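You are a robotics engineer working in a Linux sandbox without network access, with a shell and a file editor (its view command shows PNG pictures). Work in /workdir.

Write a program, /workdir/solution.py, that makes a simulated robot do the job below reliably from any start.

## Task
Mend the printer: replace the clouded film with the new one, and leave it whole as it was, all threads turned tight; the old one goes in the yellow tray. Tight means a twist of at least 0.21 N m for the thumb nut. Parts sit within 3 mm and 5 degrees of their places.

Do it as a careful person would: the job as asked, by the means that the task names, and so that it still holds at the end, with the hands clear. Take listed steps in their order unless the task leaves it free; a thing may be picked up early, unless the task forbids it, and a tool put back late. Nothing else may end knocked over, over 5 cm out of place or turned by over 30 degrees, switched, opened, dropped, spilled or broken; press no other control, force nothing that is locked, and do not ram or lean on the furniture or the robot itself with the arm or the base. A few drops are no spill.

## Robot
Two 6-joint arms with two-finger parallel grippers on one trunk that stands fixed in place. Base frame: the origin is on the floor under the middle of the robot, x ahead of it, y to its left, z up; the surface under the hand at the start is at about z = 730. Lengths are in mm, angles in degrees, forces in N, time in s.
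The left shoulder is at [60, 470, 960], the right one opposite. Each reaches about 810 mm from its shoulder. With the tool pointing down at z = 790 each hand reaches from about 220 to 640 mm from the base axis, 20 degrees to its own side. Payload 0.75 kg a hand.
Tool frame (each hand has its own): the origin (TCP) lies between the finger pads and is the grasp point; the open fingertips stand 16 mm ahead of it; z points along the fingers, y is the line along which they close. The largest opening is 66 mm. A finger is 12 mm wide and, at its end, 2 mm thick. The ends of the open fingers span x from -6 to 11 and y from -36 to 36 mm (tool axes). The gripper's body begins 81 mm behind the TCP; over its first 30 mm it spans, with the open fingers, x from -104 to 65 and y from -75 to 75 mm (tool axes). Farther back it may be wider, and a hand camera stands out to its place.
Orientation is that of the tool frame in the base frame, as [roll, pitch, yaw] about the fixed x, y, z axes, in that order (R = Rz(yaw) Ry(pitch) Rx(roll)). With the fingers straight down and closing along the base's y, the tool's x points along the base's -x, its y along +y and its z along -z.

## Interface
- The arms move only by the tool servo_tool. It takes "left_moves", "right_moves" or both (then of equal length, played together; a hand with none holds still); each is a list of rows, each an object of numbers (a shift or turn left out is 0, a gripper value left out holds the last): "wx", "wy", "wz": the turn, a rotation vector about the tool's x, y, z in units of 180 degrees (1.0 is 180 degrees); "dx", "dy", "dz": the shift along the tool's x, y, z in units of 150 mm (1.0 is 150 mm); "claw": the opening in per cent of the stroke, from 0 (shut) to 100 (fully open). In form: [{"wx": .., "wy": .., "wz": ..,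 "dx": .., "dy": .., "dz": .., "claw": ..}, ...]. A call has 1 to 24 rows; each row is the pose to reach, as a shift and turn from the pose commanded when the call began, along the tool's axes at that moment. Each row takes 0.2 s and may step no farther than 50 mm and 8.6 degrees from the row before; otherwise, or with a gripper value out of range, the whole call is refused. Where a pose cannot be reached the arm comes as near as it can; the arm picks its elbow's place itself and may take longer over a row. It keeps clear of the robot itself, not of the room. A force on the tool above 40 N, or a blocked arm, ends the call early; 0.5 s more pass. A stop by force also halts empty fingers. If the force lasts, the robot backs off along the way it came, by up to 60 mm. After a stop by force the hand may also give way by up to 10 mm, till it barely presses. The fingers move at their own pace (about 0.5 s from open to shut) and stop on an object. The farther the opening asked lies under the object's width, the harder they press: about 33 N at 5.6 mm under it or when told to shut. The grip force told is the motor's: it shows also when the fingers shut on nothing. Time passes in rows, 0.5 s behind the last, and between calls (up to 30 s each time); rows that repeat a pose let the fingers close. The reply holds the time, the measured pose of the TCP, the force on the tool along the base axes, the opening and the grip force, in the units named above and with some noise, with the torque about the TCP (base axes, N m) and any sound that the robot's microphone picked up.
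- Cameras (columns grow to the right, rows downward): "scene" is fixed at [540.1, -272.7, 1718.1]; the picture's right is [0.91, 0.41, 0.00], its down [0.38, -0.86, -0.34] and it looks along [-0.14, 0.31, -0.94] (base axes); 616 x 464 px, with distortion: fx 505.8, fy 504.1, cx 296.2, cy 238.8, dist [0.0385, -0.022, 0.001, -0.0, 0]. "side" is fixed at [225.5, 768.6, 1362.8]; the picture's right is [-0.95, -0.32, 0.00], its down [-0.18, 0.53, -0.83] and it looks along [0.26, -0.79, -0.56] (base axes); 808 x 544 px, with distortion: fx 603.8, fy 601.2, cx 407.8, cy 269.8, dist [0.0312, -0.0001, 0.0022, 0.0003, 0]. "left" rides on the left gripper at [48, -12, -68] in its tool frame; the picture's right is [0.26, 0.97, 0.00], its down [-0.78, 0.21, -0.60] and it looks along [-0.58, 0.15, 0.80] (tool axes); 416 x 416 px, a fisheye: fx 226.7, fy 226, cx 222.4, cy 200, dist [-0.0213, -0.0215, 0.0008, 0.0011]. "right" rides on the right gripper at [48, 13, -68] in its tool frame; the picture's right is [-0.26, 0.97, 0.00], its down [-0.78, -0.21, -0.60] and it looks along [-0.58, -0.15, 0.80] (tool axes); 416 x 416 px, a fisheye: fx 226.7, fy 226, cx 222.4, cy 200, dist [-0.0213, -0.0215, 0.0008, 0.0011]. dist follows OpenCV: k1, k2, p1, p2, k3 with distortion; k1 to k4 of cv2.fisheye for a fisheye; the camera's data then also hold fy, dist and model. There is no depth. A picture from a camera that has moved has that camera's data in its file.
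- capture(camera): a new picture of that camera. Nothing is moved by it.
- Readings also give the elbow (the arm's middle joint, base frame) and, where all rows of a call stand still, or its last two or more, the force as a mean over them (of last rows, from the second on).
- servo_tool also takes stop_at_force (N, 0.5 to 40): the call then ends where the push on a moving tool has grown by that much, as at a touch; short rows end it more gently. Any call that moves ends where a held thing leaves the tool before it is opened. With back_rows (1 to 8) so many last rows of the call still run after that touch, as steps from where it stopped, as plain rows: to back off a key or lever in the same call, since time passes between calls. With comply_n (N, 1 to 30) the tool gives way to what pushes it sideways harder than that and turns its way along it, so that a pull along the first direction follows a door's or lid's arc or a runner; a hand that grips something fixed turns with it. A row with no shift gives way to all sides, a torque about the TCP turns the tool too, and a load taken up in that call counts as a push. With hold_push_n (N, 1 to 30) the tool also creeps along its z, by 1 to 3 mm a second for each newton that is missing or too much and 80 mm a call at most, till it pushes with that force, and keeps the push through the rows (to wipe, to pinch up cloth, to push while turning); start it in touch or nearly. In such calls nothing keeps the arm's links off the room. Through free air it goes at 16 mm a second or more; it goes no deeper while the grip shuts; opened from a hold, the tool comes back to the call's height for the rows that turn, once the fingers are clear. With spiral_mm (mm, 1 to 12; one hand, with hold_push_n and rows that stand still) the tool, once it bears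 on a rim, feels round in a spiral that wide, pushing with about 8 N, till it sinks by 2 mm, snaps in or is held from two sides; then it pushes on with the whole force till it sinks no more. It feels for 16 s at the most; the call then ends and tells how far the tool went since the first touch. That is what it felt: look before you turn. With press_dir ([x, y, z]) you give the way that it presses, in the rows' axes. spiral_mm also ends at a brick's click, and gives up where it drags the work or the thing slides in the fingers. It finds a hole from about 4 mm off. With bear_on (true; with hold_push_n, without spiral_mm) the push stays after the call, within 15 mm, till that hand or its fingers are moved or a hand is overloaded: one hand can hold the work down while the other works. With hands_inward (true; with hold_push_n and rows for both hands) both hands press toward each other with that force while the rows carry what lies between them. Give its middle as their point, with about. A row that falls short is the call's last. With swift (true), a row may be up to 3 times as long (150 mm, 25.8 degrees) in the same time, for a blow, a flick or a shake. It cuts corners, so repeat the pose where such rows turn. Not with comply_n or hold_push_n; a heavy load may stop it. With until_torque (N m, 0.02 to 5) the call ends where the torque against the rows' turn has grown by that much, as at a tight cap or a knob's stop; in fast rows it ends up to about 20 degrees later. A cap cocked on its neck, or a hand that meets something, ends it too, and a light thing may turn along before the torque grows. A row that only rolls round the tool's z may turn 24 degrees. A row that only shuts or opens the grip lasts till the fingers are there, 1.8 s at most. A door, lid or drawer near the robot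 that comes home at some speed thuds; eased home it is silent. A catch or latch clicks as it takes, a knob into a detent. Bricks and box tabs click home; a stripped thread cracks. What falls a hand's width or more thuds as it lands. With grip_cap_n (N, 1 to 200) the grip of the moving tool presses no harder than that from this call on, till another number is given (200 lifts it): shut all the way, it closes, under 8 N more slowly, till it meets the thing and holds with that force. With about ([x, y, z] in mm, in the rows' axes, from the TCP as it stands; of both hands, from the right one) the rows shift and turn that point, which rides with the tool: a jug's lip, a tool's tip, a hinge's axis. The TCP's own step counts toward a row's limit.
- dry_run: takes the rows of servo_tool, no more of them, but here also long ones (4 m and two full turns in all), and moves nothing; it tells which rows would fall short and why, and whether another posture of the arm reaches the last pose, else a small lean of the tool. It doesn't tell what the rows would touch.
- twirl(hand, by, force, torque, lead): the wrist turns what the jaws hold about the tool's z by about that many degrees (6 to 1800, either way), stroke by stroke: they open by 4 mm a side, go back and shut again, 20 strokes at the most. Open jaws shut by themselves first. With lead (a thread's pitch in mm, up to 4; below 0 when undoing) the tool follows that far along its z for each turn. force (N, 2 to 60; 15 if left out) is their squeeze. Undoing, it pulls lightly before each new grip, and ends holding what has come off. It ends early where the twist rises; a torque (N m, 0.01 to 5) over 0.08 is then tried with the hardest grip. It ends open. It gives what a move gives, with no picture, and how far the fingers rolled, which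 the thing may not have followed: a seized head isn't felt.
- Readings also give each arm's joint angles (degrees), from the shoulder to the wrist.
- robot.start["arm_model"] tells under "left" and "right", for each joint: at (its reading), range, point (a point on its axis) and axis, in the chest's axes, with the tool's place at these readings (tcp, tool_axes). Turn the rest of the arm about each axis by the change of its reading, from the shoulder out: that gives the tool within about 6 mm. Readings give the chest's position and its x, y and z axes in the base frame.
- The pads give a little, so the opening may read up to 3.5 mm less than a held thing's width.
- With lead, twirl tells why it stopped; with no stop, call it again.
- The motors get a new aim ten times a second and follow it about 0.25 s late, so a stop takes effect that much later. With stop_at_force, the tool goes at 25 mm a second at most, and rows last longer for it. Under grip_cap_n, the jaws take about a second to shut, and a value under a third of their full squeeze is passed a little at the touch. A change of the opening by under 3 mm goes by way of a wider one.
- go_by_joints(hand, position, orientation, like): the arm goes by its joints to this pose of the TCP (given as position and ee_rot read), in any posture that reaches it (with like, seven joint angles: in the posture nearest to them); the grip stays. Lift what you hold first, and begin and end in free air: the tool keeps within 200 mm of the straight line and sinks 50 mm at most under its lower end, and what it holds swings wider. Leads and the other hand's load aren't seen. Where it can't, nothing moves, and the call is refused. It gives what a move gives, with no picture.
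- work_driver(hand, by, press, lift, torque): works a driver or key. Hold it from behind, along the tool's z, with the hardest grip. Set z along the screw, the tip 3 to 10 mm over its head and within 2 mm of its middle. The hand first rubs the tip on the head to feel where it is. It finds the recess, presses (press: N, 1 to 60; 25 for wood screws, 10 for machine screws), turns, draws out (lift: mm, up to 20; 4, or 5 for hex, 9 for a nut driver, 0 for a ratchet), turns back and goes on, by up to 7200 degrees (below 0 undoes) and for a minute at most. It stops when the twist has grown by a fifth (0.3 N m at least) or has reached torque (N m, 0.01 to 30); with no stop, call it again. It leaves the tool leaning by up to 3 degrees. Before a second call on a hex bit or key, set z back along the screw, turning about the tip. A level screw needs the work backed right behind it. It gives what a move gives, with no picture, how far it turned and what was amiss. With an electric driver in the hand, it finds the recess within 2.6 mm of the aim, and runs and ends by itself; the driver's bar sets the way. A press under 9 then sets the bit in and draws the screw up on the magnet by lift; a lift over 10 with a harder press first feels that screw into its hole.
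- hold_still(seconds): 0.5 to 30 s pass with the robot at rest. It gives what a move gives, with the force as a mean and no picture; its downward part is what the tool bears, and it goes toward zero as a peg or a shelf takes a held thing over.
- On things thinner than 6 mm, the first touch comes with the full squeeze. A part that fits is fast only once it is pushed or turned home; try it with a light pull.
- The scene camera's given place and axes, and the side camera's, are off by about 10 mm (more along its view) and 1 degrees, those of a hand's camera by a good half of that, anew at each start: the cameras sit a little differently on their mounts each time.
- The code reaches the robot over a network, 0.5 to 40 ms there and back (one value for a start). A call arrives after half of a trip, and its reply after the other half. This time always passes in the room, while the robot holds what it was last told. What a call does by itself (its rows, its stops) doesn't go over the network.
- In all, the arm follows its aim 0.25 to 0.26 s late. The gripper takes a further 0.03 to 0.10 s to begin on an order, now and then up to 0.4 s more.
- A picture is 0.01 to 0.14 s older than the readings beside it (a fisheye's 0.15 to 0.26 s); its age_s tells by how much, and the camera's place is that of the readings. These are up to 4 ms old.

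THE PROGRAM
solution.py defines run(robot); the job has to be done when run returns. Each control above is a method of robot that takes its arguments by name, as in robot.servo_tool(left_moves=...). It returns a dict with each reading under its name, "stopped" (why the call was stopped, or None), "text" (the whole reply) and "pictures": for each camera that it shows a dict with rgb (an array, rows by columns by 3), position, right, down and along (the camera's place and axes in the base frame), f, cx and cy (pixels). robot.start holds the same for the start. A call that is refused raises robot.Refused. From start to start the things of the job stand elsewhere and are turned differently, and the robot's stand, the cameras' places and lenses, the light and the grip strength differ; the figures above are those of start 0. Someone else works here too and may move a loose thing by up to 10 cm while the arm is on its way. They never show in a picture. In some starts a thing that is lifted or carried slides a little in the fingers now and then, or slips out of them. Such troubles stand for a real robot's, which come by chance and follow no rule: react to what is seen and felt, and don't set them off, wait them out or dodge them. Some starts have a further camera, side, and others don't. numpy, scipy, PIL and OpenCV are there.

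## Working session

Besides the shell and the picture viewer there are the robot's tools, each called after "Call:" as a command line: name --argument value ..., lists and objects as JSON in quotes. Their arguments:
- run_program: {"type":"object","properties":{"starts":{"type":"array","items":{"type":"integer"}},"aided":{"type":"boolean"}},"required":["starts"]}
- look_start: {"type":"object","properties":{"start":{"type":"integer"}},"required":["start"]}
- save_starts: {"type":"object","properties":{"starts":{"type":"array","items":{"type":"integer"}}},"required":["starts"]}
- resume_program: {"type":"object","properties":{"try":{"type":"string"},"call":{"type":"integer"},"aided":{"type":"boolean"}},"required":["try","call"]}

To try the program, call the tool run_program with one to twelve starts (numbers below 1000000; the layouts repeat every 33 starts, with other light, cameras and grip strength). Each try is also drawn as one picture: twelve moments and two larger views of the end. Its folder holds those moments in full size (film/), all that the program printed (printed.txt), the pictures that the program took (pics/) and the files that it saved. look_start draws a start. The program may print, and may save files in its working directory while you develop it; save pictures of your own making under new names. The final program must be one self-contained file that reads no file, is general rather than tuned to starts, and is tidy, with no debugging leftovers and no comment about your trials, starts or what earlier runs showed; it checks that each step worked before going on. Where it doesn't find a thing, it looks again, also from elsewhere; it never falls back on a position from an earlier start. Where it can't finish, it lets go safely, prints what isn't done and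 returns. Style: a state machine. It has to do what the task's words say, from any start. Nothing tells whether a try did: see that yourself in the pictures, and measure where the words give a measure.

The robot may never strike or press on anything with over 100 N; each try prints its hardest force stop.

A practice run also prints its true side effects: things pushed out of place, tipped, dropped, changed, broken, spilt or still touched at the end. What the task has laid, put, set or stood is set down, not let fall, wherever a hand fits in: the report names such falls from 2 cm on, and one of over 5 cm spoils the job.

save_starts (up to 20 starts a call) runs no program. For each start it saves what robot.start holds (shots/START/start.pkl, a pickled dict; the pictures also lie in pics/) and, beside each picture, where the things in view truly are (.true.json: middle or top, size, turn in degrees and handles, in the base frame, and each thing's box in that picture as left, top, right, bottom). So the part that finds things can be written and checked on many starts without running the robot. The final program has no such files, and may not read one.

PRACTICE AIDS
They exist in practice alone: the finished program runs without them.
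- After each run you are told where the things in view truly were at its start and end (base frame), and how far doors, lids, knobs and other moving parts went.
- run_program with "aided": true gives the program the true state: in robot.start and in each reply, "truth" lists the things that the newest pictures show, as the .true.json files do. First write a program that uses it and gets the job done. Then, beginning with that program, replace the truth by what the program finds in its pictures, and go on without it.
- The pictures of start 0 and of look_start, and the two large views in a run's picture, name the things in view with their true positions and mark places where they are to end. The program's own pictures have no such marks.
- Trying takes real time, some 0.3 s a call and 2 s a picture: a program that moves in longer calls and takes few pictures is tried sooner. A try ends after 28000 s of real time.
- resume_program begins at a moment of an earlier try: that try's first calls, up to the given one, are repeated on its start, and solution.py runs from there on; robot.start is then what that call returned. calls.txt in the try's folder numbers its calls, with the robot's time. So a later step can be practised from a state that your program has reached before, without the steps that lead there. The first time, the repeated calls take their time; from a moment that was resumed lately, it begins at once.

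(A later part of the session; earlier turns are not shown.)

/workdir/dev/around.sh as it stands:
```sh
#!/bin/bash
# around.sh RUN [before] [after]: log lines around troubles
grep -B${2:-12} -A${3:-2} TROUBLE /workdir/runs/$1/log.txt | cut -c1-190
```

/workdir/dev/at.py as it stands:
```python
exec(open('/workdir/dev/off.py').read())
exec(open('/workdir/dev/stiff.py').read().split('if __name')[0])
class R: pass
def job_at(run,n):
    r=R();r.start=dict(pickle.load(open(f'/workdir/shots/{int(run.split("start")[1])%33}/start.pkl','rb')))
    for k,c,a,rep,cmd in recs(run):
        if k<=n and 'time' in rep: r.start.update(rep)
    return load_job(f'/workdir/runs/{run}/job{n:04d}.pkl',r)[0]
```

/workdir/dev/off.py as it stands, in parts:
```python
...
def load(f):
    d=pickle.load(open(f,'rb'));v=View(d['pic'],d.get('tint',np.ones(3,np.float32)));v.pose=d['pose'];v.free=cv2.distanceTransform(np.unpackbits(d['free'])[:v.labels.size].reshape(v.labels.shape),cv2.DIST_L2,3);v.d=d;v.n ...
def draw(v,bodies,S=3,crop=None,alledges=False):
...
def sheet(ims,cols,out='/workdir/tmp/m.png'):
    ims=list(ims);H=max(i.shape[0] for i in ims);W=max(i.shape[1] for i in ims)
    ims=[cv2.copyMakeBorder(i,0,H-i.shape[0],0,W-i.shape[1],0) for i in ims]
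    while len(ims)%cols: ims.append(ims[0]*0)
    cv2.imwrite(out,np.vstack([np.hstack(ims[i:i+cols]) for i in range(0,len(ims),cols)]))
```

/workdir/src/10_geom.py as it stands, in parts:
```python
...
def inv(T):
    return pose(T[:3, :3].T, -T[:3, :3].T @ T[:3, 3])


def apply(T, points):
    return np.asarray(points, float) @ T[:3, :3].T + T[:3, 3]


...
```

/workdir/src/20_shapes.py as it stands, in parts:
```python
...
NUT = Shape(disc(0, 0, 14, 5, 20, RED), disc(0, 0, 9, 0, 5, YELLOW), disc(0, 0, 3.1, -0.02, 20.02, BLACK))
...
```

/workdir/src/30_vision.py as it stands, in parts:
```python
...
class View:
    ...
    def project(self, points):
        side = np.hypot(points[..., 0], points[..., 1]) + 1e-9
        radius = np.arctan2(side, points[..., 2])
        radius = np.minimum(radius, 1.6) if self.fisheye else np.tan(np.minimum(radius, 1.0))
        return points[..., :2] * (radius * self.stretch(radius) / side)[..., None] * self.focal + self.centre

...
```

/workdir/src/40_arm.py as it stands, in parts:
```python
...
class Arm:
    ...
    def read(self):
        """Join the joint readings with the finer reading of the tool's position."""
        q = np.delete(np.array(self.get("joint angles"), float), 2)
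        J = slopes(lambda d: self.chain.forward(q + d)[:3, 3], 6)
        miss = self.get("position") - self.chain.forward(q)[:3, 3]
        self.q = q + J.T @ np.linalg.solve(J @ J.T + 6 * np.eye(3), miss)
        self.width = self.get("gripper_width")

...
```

Call:
run_program --starts '[204,205,206,207,208,209]' --aided true

```text
start 204: the program ran to its end; ended at 752 s after 489 calls; force stops 0; side effects: none; picture: runs/031_start204/film.png
truly, at the start (base frame, mm): new film middle [306.0, -325.0, 740.0], turned -51.0 degrees; vat frame middle [383.0, -125.0, 809.0], turned -90.0 degrees; thumb nut middle [383.0, -39.0, 832.0], turned -90.0 degrees; thumb nut middle [383.0, -211.0, 832.0], turned -90.0 degrees; clouded film middle [373.0, -125.0, 800.0], turned -90.0 degrees; yellow tray top [355.0, 125.0, 734.0], turned -90.0 degrees; small printer middle [405.0, -125.0, 837.0], turned -90.0 degrees; yellow tray middle [355.0, 125.0, 742.0], turned -90.0 degrees; vat film leaflet middle [631.0, 164.0, 863.0], turned -88.0 degrees
truly, at the end (base frame, mm): new film middle [373.0, -124.0, 800.0], turned -90.0 degrees; vat frame middle [384.0, -124.0, 809.0], turned -90.0 degrees; thumb nut middle [383.0, -39.0, 832.0], turned 110.0 degrees; thumb nut middle [383.0, -211.0, 832.0], turned -53.0 degrees; clouded film middle [357.0, 121.0, 744.0], turned -180.0 degrees; yellow tray top [355.0, 125.0, 734.0], turned -90.0 degrees; brown parts box right back ear middle [417.0, 516.0, 731.0], turned to 0.0 degrees (shut 90.0, open 0.0); magnet tin middle [405.0, 410.0, 738.0], turned -98.0 degrees; brown parts box right side middle [333.0, 516.0, 731.0], turned to 0.0 degrees (shut 90.0, open 0.0); brown parts box right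 lid wing middle [499.0, 527.0, 731.0], turned to 0.0 degrees (shut 90.0, open 0.0); printed van middle [285.0, 415.0, 739.0], turned 10.0 degrees; brown parts box back wall middle [417.0, 620.0, 731.0], turned to -0.0 degrees (shut 90.0, open 0.0); brown parts box middle [333.0, 620.0, 731.0], turned -90.0 degrees; brown parts box right front ear middle [246.0, 516.0, 731.0], turned to -0.0 degrees (shut 90.0, open 0.0); brown parts box lid middle [496.0, 620.0, 731.0], turned to -0.0 degrees (shut 90.0, open 0.0); towing bollard middle [495.0, -655.0, 743.0], turned -98.0 degrees
truly, parts that move: brown parts box right back ear turns from 90 (shut) to 0 (open) degrees: 0 at the start, 0 to 0 on the way, 0 at the end; brown parts box right side turns from 90 (shut) to 0 (open) degrees: 0 at the start, 0 to 0 on the way, 0 at the end; brown parts box right lid wing turns from 90 (shut) to 0 (open) degrees: 0 at the start, 0 to 0 on the way, 0 at the end; brown parts box back wall turns from 90 (shut) to 0 (open) degrees: -0 at the start, -0 to -0 on the way, -0 at the end; brown parts box right front ear turns from 90 (shut) to 0 (open) degrees: -0 at the start, -0 to -0 on the way, -0 at the end; brown parts box lid turns from 90 (shut) to 0 (open) degrees: -0 at the start, -0 to -0 on the way, -0 at the end; brown parts box front wall turns from 90 (shut) to 0 (open) degrees: -0 at the start, -0 to -0 on the way, -0 at the end; brown parts box wall top turns from 90 (shut) to 0 (open) degrees: -0 at the start, -0 to -0 on the way, -0 at the end
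set_down: test drop
set_down: test drop
pick: test drop
mount: test drop
The new film is in, both thumb nuts are tight, and the clouded film lies in the tray.

start 205: the program ran to its end; ended at 2277 s after 1541 calls; force stops 0; side effects: none; picture: runs/031_start205/film.png
truly, at the start (base frame, mm): new film middle [383.0, -190.0, 740.0], turned -9.0 degrees; vat frame middle [433.0, 75.0, 809.0], turned -90.0 degrees; thumb nut middle [433.0, 161.0, 832.0], turned -90.0 degrees; thumb nut middle [433.0, -11.0, 832.0], turned -90.0 degrees; clouded film middle [423.0, 75.0, 800.0], turned -90.0 degrees; yellow tray top [405.0, 325.0, 734.0], turned -90.0 degrees; small printer middle [455.0, 75.0, 837.0], turned -90.0 degrees; yellow tray middle [405.0, 325.0, 742.0], turned -90.0 degrees
truly, at the end (base frame, mm): new film middle [424.0, 75.0, 800.0], turned -90.0 degrees; vat frame middle [531.0, -166.0, 743.0], turned 89.0 degrees; thumb nut middle [281.0, 156.0, 740.0], turned 20.0 degrees; thumb nut middle [305.0, -80.0, 740.0], turned 30.0 degrees; clouded film middle [412.0, 326.0, 744.0], turned 0.0 degrees; yellow tray top [405.0, 325.0, 734.0], turned -90.0 degrees; deckhouse middle [460.0, -498.0, 747.0], turned -95.0 degrees; ballast block middle [380.0, -525.0, 739.0], turned -82.0 degrees; printed van middle [335.0, 615.0, 739.0], turned 10.0 degrees; magnet tin middle [455.0, 610.0, 738.0], turned -98.0 degrees; towing winch middle [550.0, -535.0, 744.0], turned -80.0 degrees; towing bollard middle [545.0, -455.0, 743.0], turned -98.0 degrees; yellow tray middle [405.0, 325.0, 742.0], turned -90.0 degrees; brown parts box right side middle [383.0, 716.0, 731.0], turned to 0.0 degrees (shut 90.0, open 0.0);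 brown parts box right back ear middle [467.0, 716.0, 731.0], turned to 0.0 degrees (shut 90.0, open 0.0); brown parts box right front ear middle [296.0, 716.0, 731.0], turned to -0.0 degrees (shut 90.0, open 0.0)
truly, parts that move: brown parts box right side turns from 90 (shut) to 0 (open) degrees: 0 at the start, 0 to 0 on the way, 0 at the end; brown parts box right back ear turns from 90 (shut) to 0 (open) degrees: 0 at the start, 0 to 0 on the way, 0 at the end; brown parts box right front ear turns from 90 (shut) to 0 (open) degrees: -0 at the start, -0 to -0 on the way, -0 at the end; brown parts box right lid wing turns from 90 (shut) to 0 (open) degrees: 0 at the start, 0 to 0 on the way, 0 at the end
set_down: test drop
set_down: test drop
pick: the frame is not where it was
pick: the frame is not where it was
pick: the frame is not where it was
pick: the frame is not where it was
pick: the frame is not where it was
The printer is not mended.
Not done: the frame is not fitted.
Not done: the right thumb nut is not fitted.
Not done: the left thumb nut is not fitted.

start 206: the program ran to its end; ended at 847 s after 577 calls; force stops 0; side effects: none; picture: runs/031_start206/film.png
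truly, at the start (base frame, mm): new film middle [387.0, -224.0, 740.0], turned 73.0 degrees; vat frame middle [433.0, 25.0, 809.0], turned -90.0 degrees; thumb nut middle [433.0, 111.0, 832.0], turned -90.0 degrees; thumb nut middle [433.0, -61.0, 832.0], turned -90.0 degrees; clouded film middle [423.0, 25.0, 800.0], turned -90.0 degrees; yellow tray top [405.0, 275.0, 734.0], turned -90.0 degrees; small printer middle [455.0, 25.0, 837.0], turned -90.0 degrees; yellow tray middle [405.0, 275.0, 742.0], turned -90.0 degrees
truly, at the end (base frame, mm): new film middle [425.0, 26.0, 800.0], turned -89.0 degrees; vat frame middle [434.0, 26.0, 809.0], turned -89.0 degrees; thumb nut middle [433.0, 111.0, 832.0], turned 103.0 degrees; thumb nut middle [436.0, -61.0, 832.0], turned -77.0 degrees; clouded film middle [408.0, 278.0, 744.0], turned -1.0 degrees; yellow tray top [405.0, 275.0, 734.0], turned -90.0 degrees; deckhouse middle [460.0, -548.0, 747.0], turned -95.0 degrees; ballast block middle [380.0, -575.0, 739.0], turned -82.0 degrees; magnet tin middle [455.0, 560.0, 738.0], turned -98.0 degrees; printed van middle [335.0, 565.0, 739.0], turned 10.0 degrees; towing bollard middle [545.0, -505.0, 743.0], turned -98.0 degrees; towing winch middle [550.0, -585.0, 744.0], turned -80.0 degrees; brown parts box right side middle [383.0, 666.0, 731.0], turned to 0.0 degrees (shut 90.0, open 0.0); brown parts box right back ear middle [467.0, 666.0, 731.0], turned to 0.0 degrees (shut 90.0, open 0.0); brown parts box right front ear middle [297.0, 666.0, 731.0], turned to -0.0 degrees (shut 90.0, open 0.0); yellow tray middle [405.0, 275.0, 742.0], turned -90.0 degrees
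truly, parts that move: brown parts box right side turns from 90 (shut) to 0 (open) degrees: 0 at the start, 0 to 0 on the way, 0 at the end; brown parts box right back ear turns from 90 (shut) to 0 (open) degrees: 0 at the start, 0 to 0 on the way, 0 at the end; brown parts box right front ear turns from 90 (shut) to 0 (open) degrees: -0 at the start, -0 to -0 on the way, -0 at the end; brown parts box right lid wing turns from 90 (shut) to 0 (open) degrees: 0 at the start, 0 to 0 on the way, 0 at the end
set_down: test drop
set_down: test drop
pick: the right thumb nut has moved
pick: the right thumb nut has moved
pick: the right thumb nut does not show in the hand
set_down: test drop
mount: test drop
The new film is in, both thumb nuts are tight, and the clouded film lies in the tray.

start 207: the program ran to its end; ended at 375 s after 226 calls; force stops 0; side effects: vat nut on the floor; picture: runs/031_start207/film.png
truly, at the start (base frame, mm): new film middle [473.0, -336.0, 740.0], turned -20.0 degrees; vat frame middle [383.0, -75.0, 809.0], turned -90.0 degrees; thumb nut middle [383.0, 11.0, 832.0], turned -90.0 degrees; thumb nut middle [383.0, -161.0, 832.0], turned -90.0 degrees; clouded film middle [373.0, -75.0, 800.0], turned -90.0 degrees; yellow tray top [355.0, 175.0, 734.0], turned -90.0 degrees; small printer middle [405.0, -75.0, 837.0], turned -90.0 degrees; yellow tray middle [355.0, 175.0, 742.0], turned -90.0 degrees; vat film leaflet middle [666.0, 99.0, 863.0], turned -106.0 degrees
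truly, at the end (base frame, mm): new film middle [473.0, -336.0, 740.0], turned -20.0 degrees; vat frame middle [383.0, -75.0, 809.0], turned -90.0 degrees; thumb nut middle [289.0, 33.0, 740.0], turned -43.0 degrees; thumb nut middle [-108.0, -210.0, 14.0], turned 154.0 degrees; clouded film middle [373.0, -75.0, 800.0], turned -90.0 degrees; yellow tray top [355.0, 175.0, 734.0], turned -90.0 degrees; magnet tin middle [405.0, 460.0, 738.0], turned -98.0 degrees; brown parts box right back ear middle [417.0, 566.0, 731.0], turned to 0.0 degrees (shut 90.0, open 0.0); brown parts box right side middle [333.0, 566.0, 731.0], turned to 0.0 degrees (shut 90.0, open 0.0); printed van middle [285.0, 465.0, 739.0], turned 10.0 degrees; deckhouse middle [410.0, -648.0, 747.0], turned -95.0 degrees; towing bollard middle [495.0, -605.0, 743.0], turned -98.0 degrees; brown parts box right lid wing middle [499.0, 577.0, 731.0], turned to 0.0 degrees (shut 90.0, open 0.0); brown parts box right front ear middle [246.0, 566.0, 731.0], turned to -0.0 degrees (shut 90.0, open 0.0); ballast block middle [330.0, -675.0, 739.0], turned -82.0 degrees; brown parts box back wall middle [417.0, 670.0, 731.0], turned to -0.0 degrees (shut 90.0, open 0.0)
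truly, parts that move: brown parts box right back ear turns from 90 (shut) to 0 (open) degrees: 0 at the start, 0 to 0 on the way, 0 at the end; brown parts box right side turns from 90 (shut) to 0 (open) degrees: 0 at the start, 0 to 0 on the way, 0 at the end; brown parts box right lid wing turns from 90 (shut) to 0 (open) degrees: 0 at the start, 0 to 0 on the way, 0 at the end; brown parts box right front ear turns from 90 (shut) to 0 (open) degrees: -0 at the start, -0 to -0 on the way, -0 at the end; brown parts box back wall turns from 90 (shut) to 0 (open) degrees: -0 at the start, -0 to -0 on the way, -0 at the end; brown parts box lid turns from 90 (shut) to 0 (open) degrees: -0 at the start, -0 to -0 on the way, -0 at the end
set_down: test drop
set_down: test drop
find: the right thumb nut is not in sight
find: the right thumb nut is not in sight
find: the right thumb nut is not in sight
pick: there is no way to move the right thumb nut
pick: there is no way to move the right thumb nut
pick: there is no way to move the right thumb nut
pick: there is no way to move the right thumb nut
pick: there is no way to move the right thumb nut
The printer is not mended.
Not done: the right thumb nut is not taken off.
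Not done: the frame is not taken off.
Not done: the clouded film is not put in the tray.
Not done: the new film is not fitted.
Not done: the right thumb nut is not fitted.
Not done: the left thumb nut is not fitted.

start 208: the program ran to its end; ended at 944 s after 606 calls; force stops 0; side effects: none; picture: runs/031_start208/film.png
truly, at the start (base frame, mm): new film middle [412.0, -337.0, 740.0], turned 29.0 degrees; vat frame middle [483.0, -75.0, 809.0], turned -90.0 degrees; thumb nut middle [483.0, 11.0, 832.0], turned -90.0 degrees; thumb nut middle [483.0, -161.0, 832.0], turned -90.0 degrees; clouded film middle [473.0, -75.0, 800.0], turned -90.0 degrees; yellow tray top [455.0, 175.0, 734.0], turned -90.0 degrees; small printer middle [505.0, -75.0, 837.0], turned -90.0 degrees; yellow tray middle [455.0, 175.0, 742.0], turned -90.0 degrees
truly, at the end (base frame, mm): new film middle [473.0, -75.0, 800.0], turned -90.0 degrees; vat frame middle [483.0, -73.0, 809.0], turned -90.0 degrees; thumb nut middle [338.0, 1.0, 744.0], turned -59.0 degrees; thumb nut middle [483.0, -160.0, 832.0], turned -102.0 degrees; clouded film middle [463.0, 176.0, 744.0], turned -1.0 degrees; yellow tray top [455.0, 175.0, 734.0], turned -90.0 degrees; printed van middle [385.0, 465.0, 739.0], turned 10.0 degrees; brown parts box right front ear middle [346.0, 566.0, 731.0], turned to -0.0 degrees (shut 90.0, open 0.0); brown parts box right side middle [433.0, 566.0, 731.0], turned to 0.0 degrees (shut 90.0, open 0.0); magnet tin middle [505.0, 460.0, 738.0], turned -98.0 degrees; brown parts box right back ear middle [517.0, 566.0, 731.0], turned to 0.0 degrees (shut 90.0, open 0.0); deckhouse middle [510.0, -648.0, 747.0], turned -95.0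 degrees; ballast block middle [430.0, -675.0, 739.0], turned -82.0 degrees; brown parts box front wall middle [349.0, 670.0, 731.0], turned to -0.0 degrees (shut 90.0, open 0.0); brown parts box middle [433.0, 670.0, 731.0], turned -90.0 degrees; brown parts box wall top middle [323.0, 670.0, 731.0], turned to -0.0 degrees (shut 90.0, open 0.0)
truly, parts that move: brown parts box right side turns from 90 (shut) to 0 (open) degrees: 0 at the start, 0 to 0 on the way, 0 at the end; brown parts box right front ear turns from 90 (shut) to 0 (open) degrees: -0 at the start, -0 to -0 on the way, -0 at the end; brown parts box right back ear turns from 90 (shut) to 0 (open) degrees: 0 at the start, 0 to 0 on the way, 0 at the end; brown parts box front wall turns from 90 (shut) to 0 (open) degrees: -0 at the start, -0 to -0 on the way, -0 at the end; brown parts box wall top turns from 90 (shut) to 0 (open) degrees: -0 at the start, -0 to -0 on the way, -0 at the end; brown parts box inner wall turns from 90 (shut) to 0 (open) degrees: 0 at the start, 0 to 0 on the way, 0 at the end; brown parts box back wall turns from 90 (shut) to 0 (open) degrees: -0 at the start, -0 to -0 on the way, -0 at the end
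set_down: test drop
set_down: test drop
mount: test drop
mount: test drop
pick: the left thumb nut is not where it was
pick: the left thumb nut is not where it was
pick: the left thumb nut is not where it was
pick: the left thumb nut is not where it was
pick: the left thumb nut is not where it was
pick: the left thumb nut is not where it was
pick: the left thumb nut is not where it was
The printer is not mended.
Not done: the left thumb nut is not fitted.
Not done: the right thumb nut is not fitted.

start 209: the program ran to its end; ended at 460 s after 231 calls; force stops 0; side effects: none; picture: runs/031_start209/film.png
truly, at the start (base frame, mm): new film middle [373.0, -285.0, 740.0], turned 30.0 degrees; vat frame middle [433.0, 25.0, 809.0], turned -90.0 degrees; thumb nut middle [433.0, 111.0, 832.0], turned -90.0 degrees; thumb nut middle [433.0, -61.0, 832.0], turned -90.0 degrees; clouded film middle [423.0, 25.0, 800.0], turned -90.0 degrees; yellow tray top [405.0, 275.0, 734.0], turned -90.0 degrees; small printer middle [455.0, 25.0, 837.0], turned -90.0 degrees; yellow tray middle [405.0, 275.0, 742.0], turned -90.0 degrees
truly, at the end (base frame, mm): new film middle [373.0, -285.0, 740.0], turned 30.0 degrees; vat frame middle [433.0, 25.0, 809.0], turned -90.0 degrees; thumb nut middle [419.0, 152.0, 740.0], turned 171.0 degrees; thumb nut middle [394.0, -161.0, 740.0], turned 32.0 degrees; clouded film middle [423.0, 25.0, 800.0], turned -90.0 degrees; yellow tray top [405.0, 275.0, 734.0], turned -90.0 degrees; deckhouse middle [460.0, -548.0, 747.0], turned -95.0 degrees; ballast block middle [380.0, -575.0, 739.0], turned -82.0 degrees; magnet tin middle [455.0, 560.0, 738.0], turned -98.0 degrees; printed van middle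 [335.0, 565.0, 739.0], turned 10.0 degrees; towing bollard middle [545.0, -505.0, 743.0], turned -98.0 degrees; towing winch middle [550.0, -585.0, 744.0], turned -80.0 degrees; brown parts box right side middle [383.0, 666.0, 731.0], turned to 0.0 degrees (shut 90.0, open 0.0); brown parts box right back ear middle [467.0, 666.0, 731.0], turned to 0.0 degrees (shut 90.0, open 0.0); brown parts box right front ear middle [296.0, 666.0, 731.0], turned to -0.0 degrees (shut 90.0, open 0.0); yellow tray middle [405.0, 275.0, 742.0], turned -90.0 degrees
truly, parts that move: brown parts box right side turns from 90 (shut) to 0 (open) degrees: 0 at the start, 0 to 0 on the way, 0 at the end; brown parts box right back ear turns from 90 (shut) to 0 (open) degrees: 0 at the start, 0 to 0 on the way, 0 at the end; brown parts box right front ear turns from 90 (shut) to 0 (open) degrees: -0 at the start, -0 to -0 on the way, -0 at the end; brown parts box right lid wing turns from 90 (shut) to 0 (open) degrees: 0 at the start, 0 to 0 on the way, 0 at the end; brown parts box back wall turns from 90 (shut) to 0 (open) degrees: -0 at the start, -0 to -0 on the way, -0 at the end
set_down: test drop
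pick: the left thumb nut has moved
pick: the left thumb nut has moved
set_down: test drop
pick: the right thumb nut has moved
pick: the right thumb nut has moved
pick: the right thumb nut has moved
pick: the right thumb nut is not where it was
pick: the right thumb nut has moved
pick: the right thumb nut is not where it was
pick: the right thumb nut has moved
pick: the right thumb nut has moved
The printer is not mended.
Not done: the frame is not taken off.
Not done: the clouded film is not put in the tray.
Not done: the new film is not fitted.
Not done: the right thumb nut is not fitted.
Not done: the left thumb nut is not fitted.
```

```bash
cd /workdir && grep "plan frame\|TROUBLE" runs/031_start205/log.txt | head -12 | cut -c1-170; dev/around.sh 031_start205 5 0 | sed -n '15,28p'; echo ======; grep -A60 "DROP left thumb nut on" runs/031_start208/log.txt | grep -v "scene [crnt]\|route\|STATE" | cut -c1-170| head -24; echo ======;  grep -A400 "DROP left thumb nut off" runs/031_start209/log.txt | grep "DROP\|search [lr]\|plan\|TROUBLE" | cut -c1-170 | head -40
```

```text
[66 115s] TROUBLE test drop
[182 318s] TROUBLE test drop
[192 330s]   plan frame left yaw 180 lean 0 NoneType [303.   120.   730.83] 0 tilts 0 0 tool 0
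[217 370s]   plan frame left yaw 0 lean 0 NoneType [294.   120.   730.12] 0 tilts 0 0 tool 0
[241 404s]   plan frame left yaw 0 lean 0 NoneType [294.   120.   730.41] 0 tilts 1 0 tool 1
[270 439s]   plan frame left yaw 0 lean 0 NoneType [294.   120.   730.49] 0 tilts 0 0 tool 0
[295 472s]   plan frame left yaw 0 lean 0 NoneType [294.   120.   730.56] 0 tilts 1 0 tool 1
[319 505s]   plan frame left yaw 0 lean 0 NoneType [294.  120.  730.7] 0 tilts 1 0 tool 1
[342 536s]   plan frame left yaw 0 lean 0 NoneType [294.   120.   730.77] 0 tilts 1 0 tool 1
[367 566s]   plan frame left yaw 0 lean 0 NoneType [294.   120.   730.94] 0 tilts 0 0 tool 0
[371 573s] TROUBLE the frame is not where it was
[381 588s]   plan frame left yaw 180 lean 0 NoneType [267.    30.   731.06] 0 tilts 1 0 tool 1
[367 566s]   route left 791 0 5 [24. 24.]
[369 570s]   look left q 0.96 183 [ 2.88  0.37 -0.59  0.35 -0.56 -0.04]
[369 570s]   search left frame q 0.67 154 [293.14 120.76 730.27] 0 tilt 1 err [7.3 0.7 0.3] 0 tilt 0
[371 573s]   look left q 0.98 129 [ 1.93  0.8  -0.4   0.34 -0.05  0.08]
[371 573s]   search left frame NOT FOUND
[371 573s] TROUBLE the frame is not where it was
--
[381 588s]   route left 791 0 10 [30. 29.]
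[383 615s]   look left q 1.00 21 [ 0.84  0.09  0.48 -0.18  0.02  0.5 ]
[383 615s]   search left frame q 0.60 143 [292.67 119.32 730.56] 0 tilt 0 err [ 6.7 -0.6  0.6] 0 tilt 0
[385 618s]   look left q 0.00 0 [0. 0. 0. 0. 0. 0.]
[385 618s]   search left frame NOT FOUND
[385 618s] TROUBLE the frame is not where it was
--
======
[492 732s] DROP left thumb nut on [-124.37   88.11   36.39]
[493 733s]   reply servo_tool ['heard: thud']
[494 734s] TROUBLE test drop
[501 743s]   search scene left thumb nut q 0.56 10 [340.74  -3.84 729.17] 90 tilt 0 err [ 2.7 -4.8 -4.8] -1 tilt 90
[503 748s]   look right q 0.90 184 [ 1.42 -0.1  -0.53  0.13 -0.61  0.43]
[503 748s]   search right left thumb nut q 1.00 27 [334.56  -5.46 734.82] 94 tilt 45 err [ 3.2 -4.2 -2.1] 3 tilt 90
[504 748s]   search scene left thumb nut NOT FOUND
[506 755s]   search scene left thumb nut q 0.56 10 [340.66  -3.94 729.18] 90 tilt 0 err [ 2.7 -4.9 -4.8] -1 tilt 90
[508 758s]   look right q 0.90 181 [ 1.17 -0.42 -0.71  0.02 -0.58  0.26]
[508 758s]   search right left thumb nut q 0.96 27 [334.67  -5.47 734.69] 95 tilt 45 err [ 3.3 -4.1 -2.2] 4 tilt 90
[509 758s]   search scene left thumb nut NOT FOUND
[509 758s]   strokes left (30, np.float64(-100.65841852584693), np.float64(7.341581474153074))
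[509 758s]   plan left thumb nut left yaw -105 lean 30 Printer [ 0. 86. 32.] 109 tilts 45 0 tool 23
[512 769s]   look left q 0.76 68 [ 0.06 -0.28  0.08  0.14 -0.12 -0.29]
[512 769s]   search left left thumb nut NOT FOUND
[512 769s] TROUBLE the left thumb nut is not where it was
[519 777s]   search scene left thumb nut q 0.56 10 [340.73  -3.98 729.14] 90 tilt 0 err [ 2.7 -5.  -4.9] -1 tilt 90
[521 780s]   look right q 0.89 186 [ 0.96  0.08 -0.64  0.27 -0.54  0.3 ]
[521 780s]   search right left thumb nut q 1.00 27 [334.5   -5.25 734.82] 93 tilt 45 err [ 3.2 -4.  -2.1] 2 tilt 90
[522 780s]   search scene left thumb nut q 0.75 6 [347.63   0.53 729.1 ] 89 tilt 0 err [ 9.6 -0.5 -4.9] -2 tilt 90
[522 780s]   strokes left (30, np.float64(-100.64399673090688), np.float64(7.356003269093122))
[522 780s]   plan left thumb nut left yaw -165 lean 30 Printer [ 0. 86. 32.] 169 tilts 0 0 tool 30
[525 791s]   look left q 0.95 106 [ 0.24 -0.32  0.13  0.02 -0.    0.25]
[525 791s]   search left left thumb nut NOT FOUND
======
[69 116s] DROP left thumb nut off [-21.82  83.39  78.03]
[71 118s] TROUBLE test drop
[80 128s]   search left left thumb nut q 1.00 42 [412.49 154.44 727.11] 118 tilt 0 err [-6.6  2.5 -2.9] 7 tilt 0
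[81 128s]   plan left thumb nut left yaw -45 lean 0 NoneType [276.  135.  727.5] 90 tilts 0 0 tool 0
[83 136s]   search left left thumb nut q 1.00 11 [412.26 155.07 727.49] 118 tilt 0 err [-6.7  3.1 -2.5] 7 tilt 0
[83 136s] TROUBLE the left thumb nut has moved
[92 148s]   search left left thumb nut q 1.00 42 [412.76 154.34 727.09] 119 tilt 0 err [-6.3  2.4 -2.9] 8 tilt 0
[93 148s]   plan left thumb nut left yaw -15 lean 0 NoneType [276.   75.  727.5] 90 tilts 0 0 tool 0
[95 158s]   search left left thumb nut q 1.00 15 [412.47 154.47 727.52] 117 tilt 0 err [-6.5  2.5 -2.5] 6 tilt 0
[95 158s] TROUBLE the left thumb nut has moved
[143 245s]   plan right thumb nut right yaw -106 lean 1 NoneType [ 411.   -135.    727.77] -180 tilts 1 0 tool 0
[144 248s] DROP right thumb nut off [-43.35 -80.01  60.45]
[146 250s] TROUBLE test drop
[155 262s]   search left right thumb nut q 1.00 42 [413.16 154.35 727.45] 118 tilt 0 err [-5.9  2.4 -2.5] 7 tilt 0
[156 262s]   plan right thumb nut left yaw 165 lean 0 NoneType [276.    30.   727.78] 90 tilts 0 0 tool 0
[158 276s]   search left right thumb nut q 1.00 48 [412.84 154.56 728.06] 120 tilt 0 err [-6.1  2.6 -1.9] 9 tilt 0
[158 276s] TROUBLE the right thumb nut has moved
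[167 288s]   search left right thumb nut q 1.00 42 [413.27 154.19 727.37] 119 tilt 0 err [-5.8  2.2 -2.6] 8 tilt 0
[168 288s]   plan right thumb nut left yaw 135 lean 10 NoneType [240.   30.  727.8] 60 tilts 0 0 tool 10
[170 303s]   search left right thumb nut q 0.84 38 [412.65 154.47 728.04] 118 tilt 0 err [-6.3  2.5 -2. ] 7 tilt 0
[170 303s] TROUBLE the right thumb nut has moved
[175 308s]   plan right thumb nut left yaw 135 lean 0 NoneType [249.   60.  727.8] 60 tilts 0 0 tool 0
[177 319s]   search left right thumb nut q 1.00 47 [412.53 153.99 727.22] 117 tilt 1 err [-6.4  2.1 -2.8] 6 tilt 0
[177 319s] TROUBLE the right thumb nut has moved
[182 323s]   plan right thumb nut left yaw -45 lean 10 NoneType [303.    15.   727.77] 60 tilts 0 0 tool 10
[184 339s]   search left right thumb nut NOT FOUND
[184 339s] TROUBLE the right thumb nut is not where it was
[193 351s]   search left right thumb nut q 1.00 42 [413.26 154.11 727.46] 119 tilt 0 err [-5.8  2.1 -2.5] 8 tilt 0
[194 351s]   plan right thumb nut left yaw 165 lean 10 NoneType [249.    90.   727.89] 30 tilts 0 0 tool 10
[196 368s]   search left right thumb nut q 0.96 47 [413.28 154.16 727.73] 118 tilt 0 err [-5.8  2.2 -2.3] 7 tilt 0
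[196 368s] TROUBLE the right thumb nut has moved
[205 381s]   search left right thumb nut q 1.00 42 [413.62 154.11 727.45] 119 tilt 0 err [-5.4  2.1 -2.6] 8 tilt 0
[206 381s]   plan right thumb nut left yaw -15 lean 10 NoneType [303.    90.   727.84] 30 tilts 0 0 tool 10
[208 401s]   search left right thumb nut NOT FOUND
[208 401s] TROUBLE the right thumb nut is not where it was
[217 413s]   search left right thumb nut q 1.00 42 [413.52 154.13 727.42] 117 tilt 0 err [-5.5  2.2 -2.6] 6 tilt 0
[218 413s]   plan right thumb nut left yaw -45 lean -10 NoneType [249.   120.   727.84] 60 tilts 0 0 tool 10
[220 434s]   search left right thumb nut q 1.00 34 [413.1  154.36 727.51] 121 tilt 0 err [-5.9  2.3 -2.5] 10 tilt 0
[220 434s] TROUBLE the right thumb nut has moved
[225 438s]   plan right thumb nut left yaw -15 lean -10 NoneType [303.  150.  727.8] 120 tilts 0 0 tool 10
```

```bash
cd /workdir && export OMP_NUM_THREADS=1 && cat dev/tumb.py; grep -A300 "DROP right thumb nut off" runs/031_start206/log.txt | grep "DROP\|search [lr]\|plan\|TROUBLE\|measure right" | cut -c1-170 | grep "right thumb" | head -24; python3 - <<'E'
exec(open('/workdir/dev/off.py').read())
ims=[]
for r,n in (('208',503),('208',512),('208',525)):
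    v=load(f'/workdir/runs/031_start{r}/snap{n:04d}.pkl');T=v.d['things']['left thumb nut']
    c=v.project(apply(inv(v.pose),[341,-3,742]))
    ims.append(draw(v,[(NUT,inv(v.pose)@T)],4,(*c,50)))
sheet(ims,3)
E
```

```text
# tumb.py run:n:thing ... : redo the search of a find state
exec(open('/workdir/dev/at.py').read())
for a in sys.argv[1:]:
    r,n,name=a.split(':');n=int(n)
    k=max(int(f[-8:-4]) for f in glob.glob(f'/workdir/runs/{r}/job*.pkl') if int(f[-8:-4])<n)
    job=job_at(r,k);w=job.world;v=load(f'/workdir/runs/{r}/snap{n:04d}.pkl');v.camera=v.d['cam'];LOG['truth']=v.d['truth']
    th=next(t for t in w.things if t.name.startswith(name));th.local=v.d['things'][th.name]
    P=v.d['printer'];w.printer.x[:4]=*P[:3,3],yaw_of(P)
    t0=time.time();print(a,end=' ');w.search(v,th,[th.pose],tumbled=v.fisheye);print('     %.1fs'%(time.time()-t0),end=' ')
[125 210s] DROP right thumb nut off [-12.16 -82.12  67.26]
[136 224s]   search right right thumb nut q 0.72 21 [ 225.61 -362.16  734.8 ] 129 tilt 45 err [-9.9 -4.3 -1.1] 10 tilt 103
[270 401s]   search right right thumb nut q 0.76 22 [ 224.21 -364.08  734.23] 113 tilt 45 err [-12.2  -4.8  -1.7] -6 tilt 103
[271 401s]   plan right thumb nut right yaw -75 lean 0 Printer [  0. -86.  32.] -78 tilts 45 0 tool 45
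[273 410s]   search right right thumb nut q 0.59 35 [ 224.54 -363.03  733.31] 103 tilt 45 err [-11.5  -4.2  -2.6] 14 tilt 103
[275 413s]   search right right thumb nut q 0.54 40 [ 225.24 -364.22  732.83] 96 tilt 45 err [-11.3  -4.7  -3.1] 7 tilt 103
[275 413s] TROUBLE the right thumb nut has moved
[280 417s]   plan right thumb nut right yaw -45 lean 0 Printer [  0. -86.  32.] -108 tilts 45 0 tool 45
[282 422s]   search right right thumb nut q 0.57 34 [ 224.21 -362.49  732.39] 81 tilt 45 err [-11.6  -4.   -3.6] -8 tilt 103
[284 425s]   search right right thumb nut q 0.52 38 [ 223.87 -361.83  732.8 ] 75 tilt 45 err [-11.8  -3.6  -3.2] -14 tilt 103
[284 425s] TROUBLE the right thumb nut has moved
[289 429s]   plan right thumb nut right yaw -45 lean 0 Printer [  0. -86.  32.] -108 tilts 45 0 tool 45
[291 434s]   search right right thumb nut q 0.57 34 [ 224.74 -362.92  733.04] 66 tilt 45 err [-11.3  -4.   -2.9] 7 tilt 103
[293 436s]   search right right thumb nut q 0.60 44 [ 225.16 -363.88  731.68] 65 tilt 46 err [-11.1  -4.7  -4.3] 6 tilt 103
[302 444s]   measure right thumb nut q 0.30 14 [ 1.18 -0.26 -1.92 -0.64 -0.67  0.1 ] err [-12.   -4.6  -6.2] 7 tilt 102
[302 444s] TROUBLE the right thumb nut does not show in the hand
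[305 448s]   measure right thumb nut q 0.29 13 [ 1.47 -0.55 -3.15 -0.25 -0.39  0.12] err [-12.8  -5.2  -8. ] 7 tilt 102
[306 448s]   plan right thumb nut right yaw -45 lean 0 NoneType [ 420.   -135.    728.84] 120 tilts 46 0 tool 46
[307 455s] DROP right thumb nut on [ -52.09 -227.24  -37.45]
[318 471s]   search right right thumb nut q 0.91 51 [ 367.43 -214.28  748.19] 144 tilt 180 err [-5.5 -0.2 -1.8] -9 tilt 180
[319 471s]   plan right thumb nut right yaw -165 lean -45 NoneType [ 383.34 -162.43  742.42] -30 tilts 180 90 tool 45
[321 495s]   search right right thumb nut q 0.76 71 [ 364.91 -213.39  749.48] -56 tilt 179 err [-8.2  0.7 -0.5] 1 tilt 180
[323 497s]   search right right thumb nut q 0.80 83 [ 365.   -213.19  749.88] -42 tilt 179 err [-8.1  0.9 -0.1] 15 tilt 180
[329 504s]   measure right thumb nut q 0.59 40 [-1.32  0.73 -1.33  0.31 -0.49 -0.  ] err [-7.9  0.2  0.1] -9 tilt 180
```

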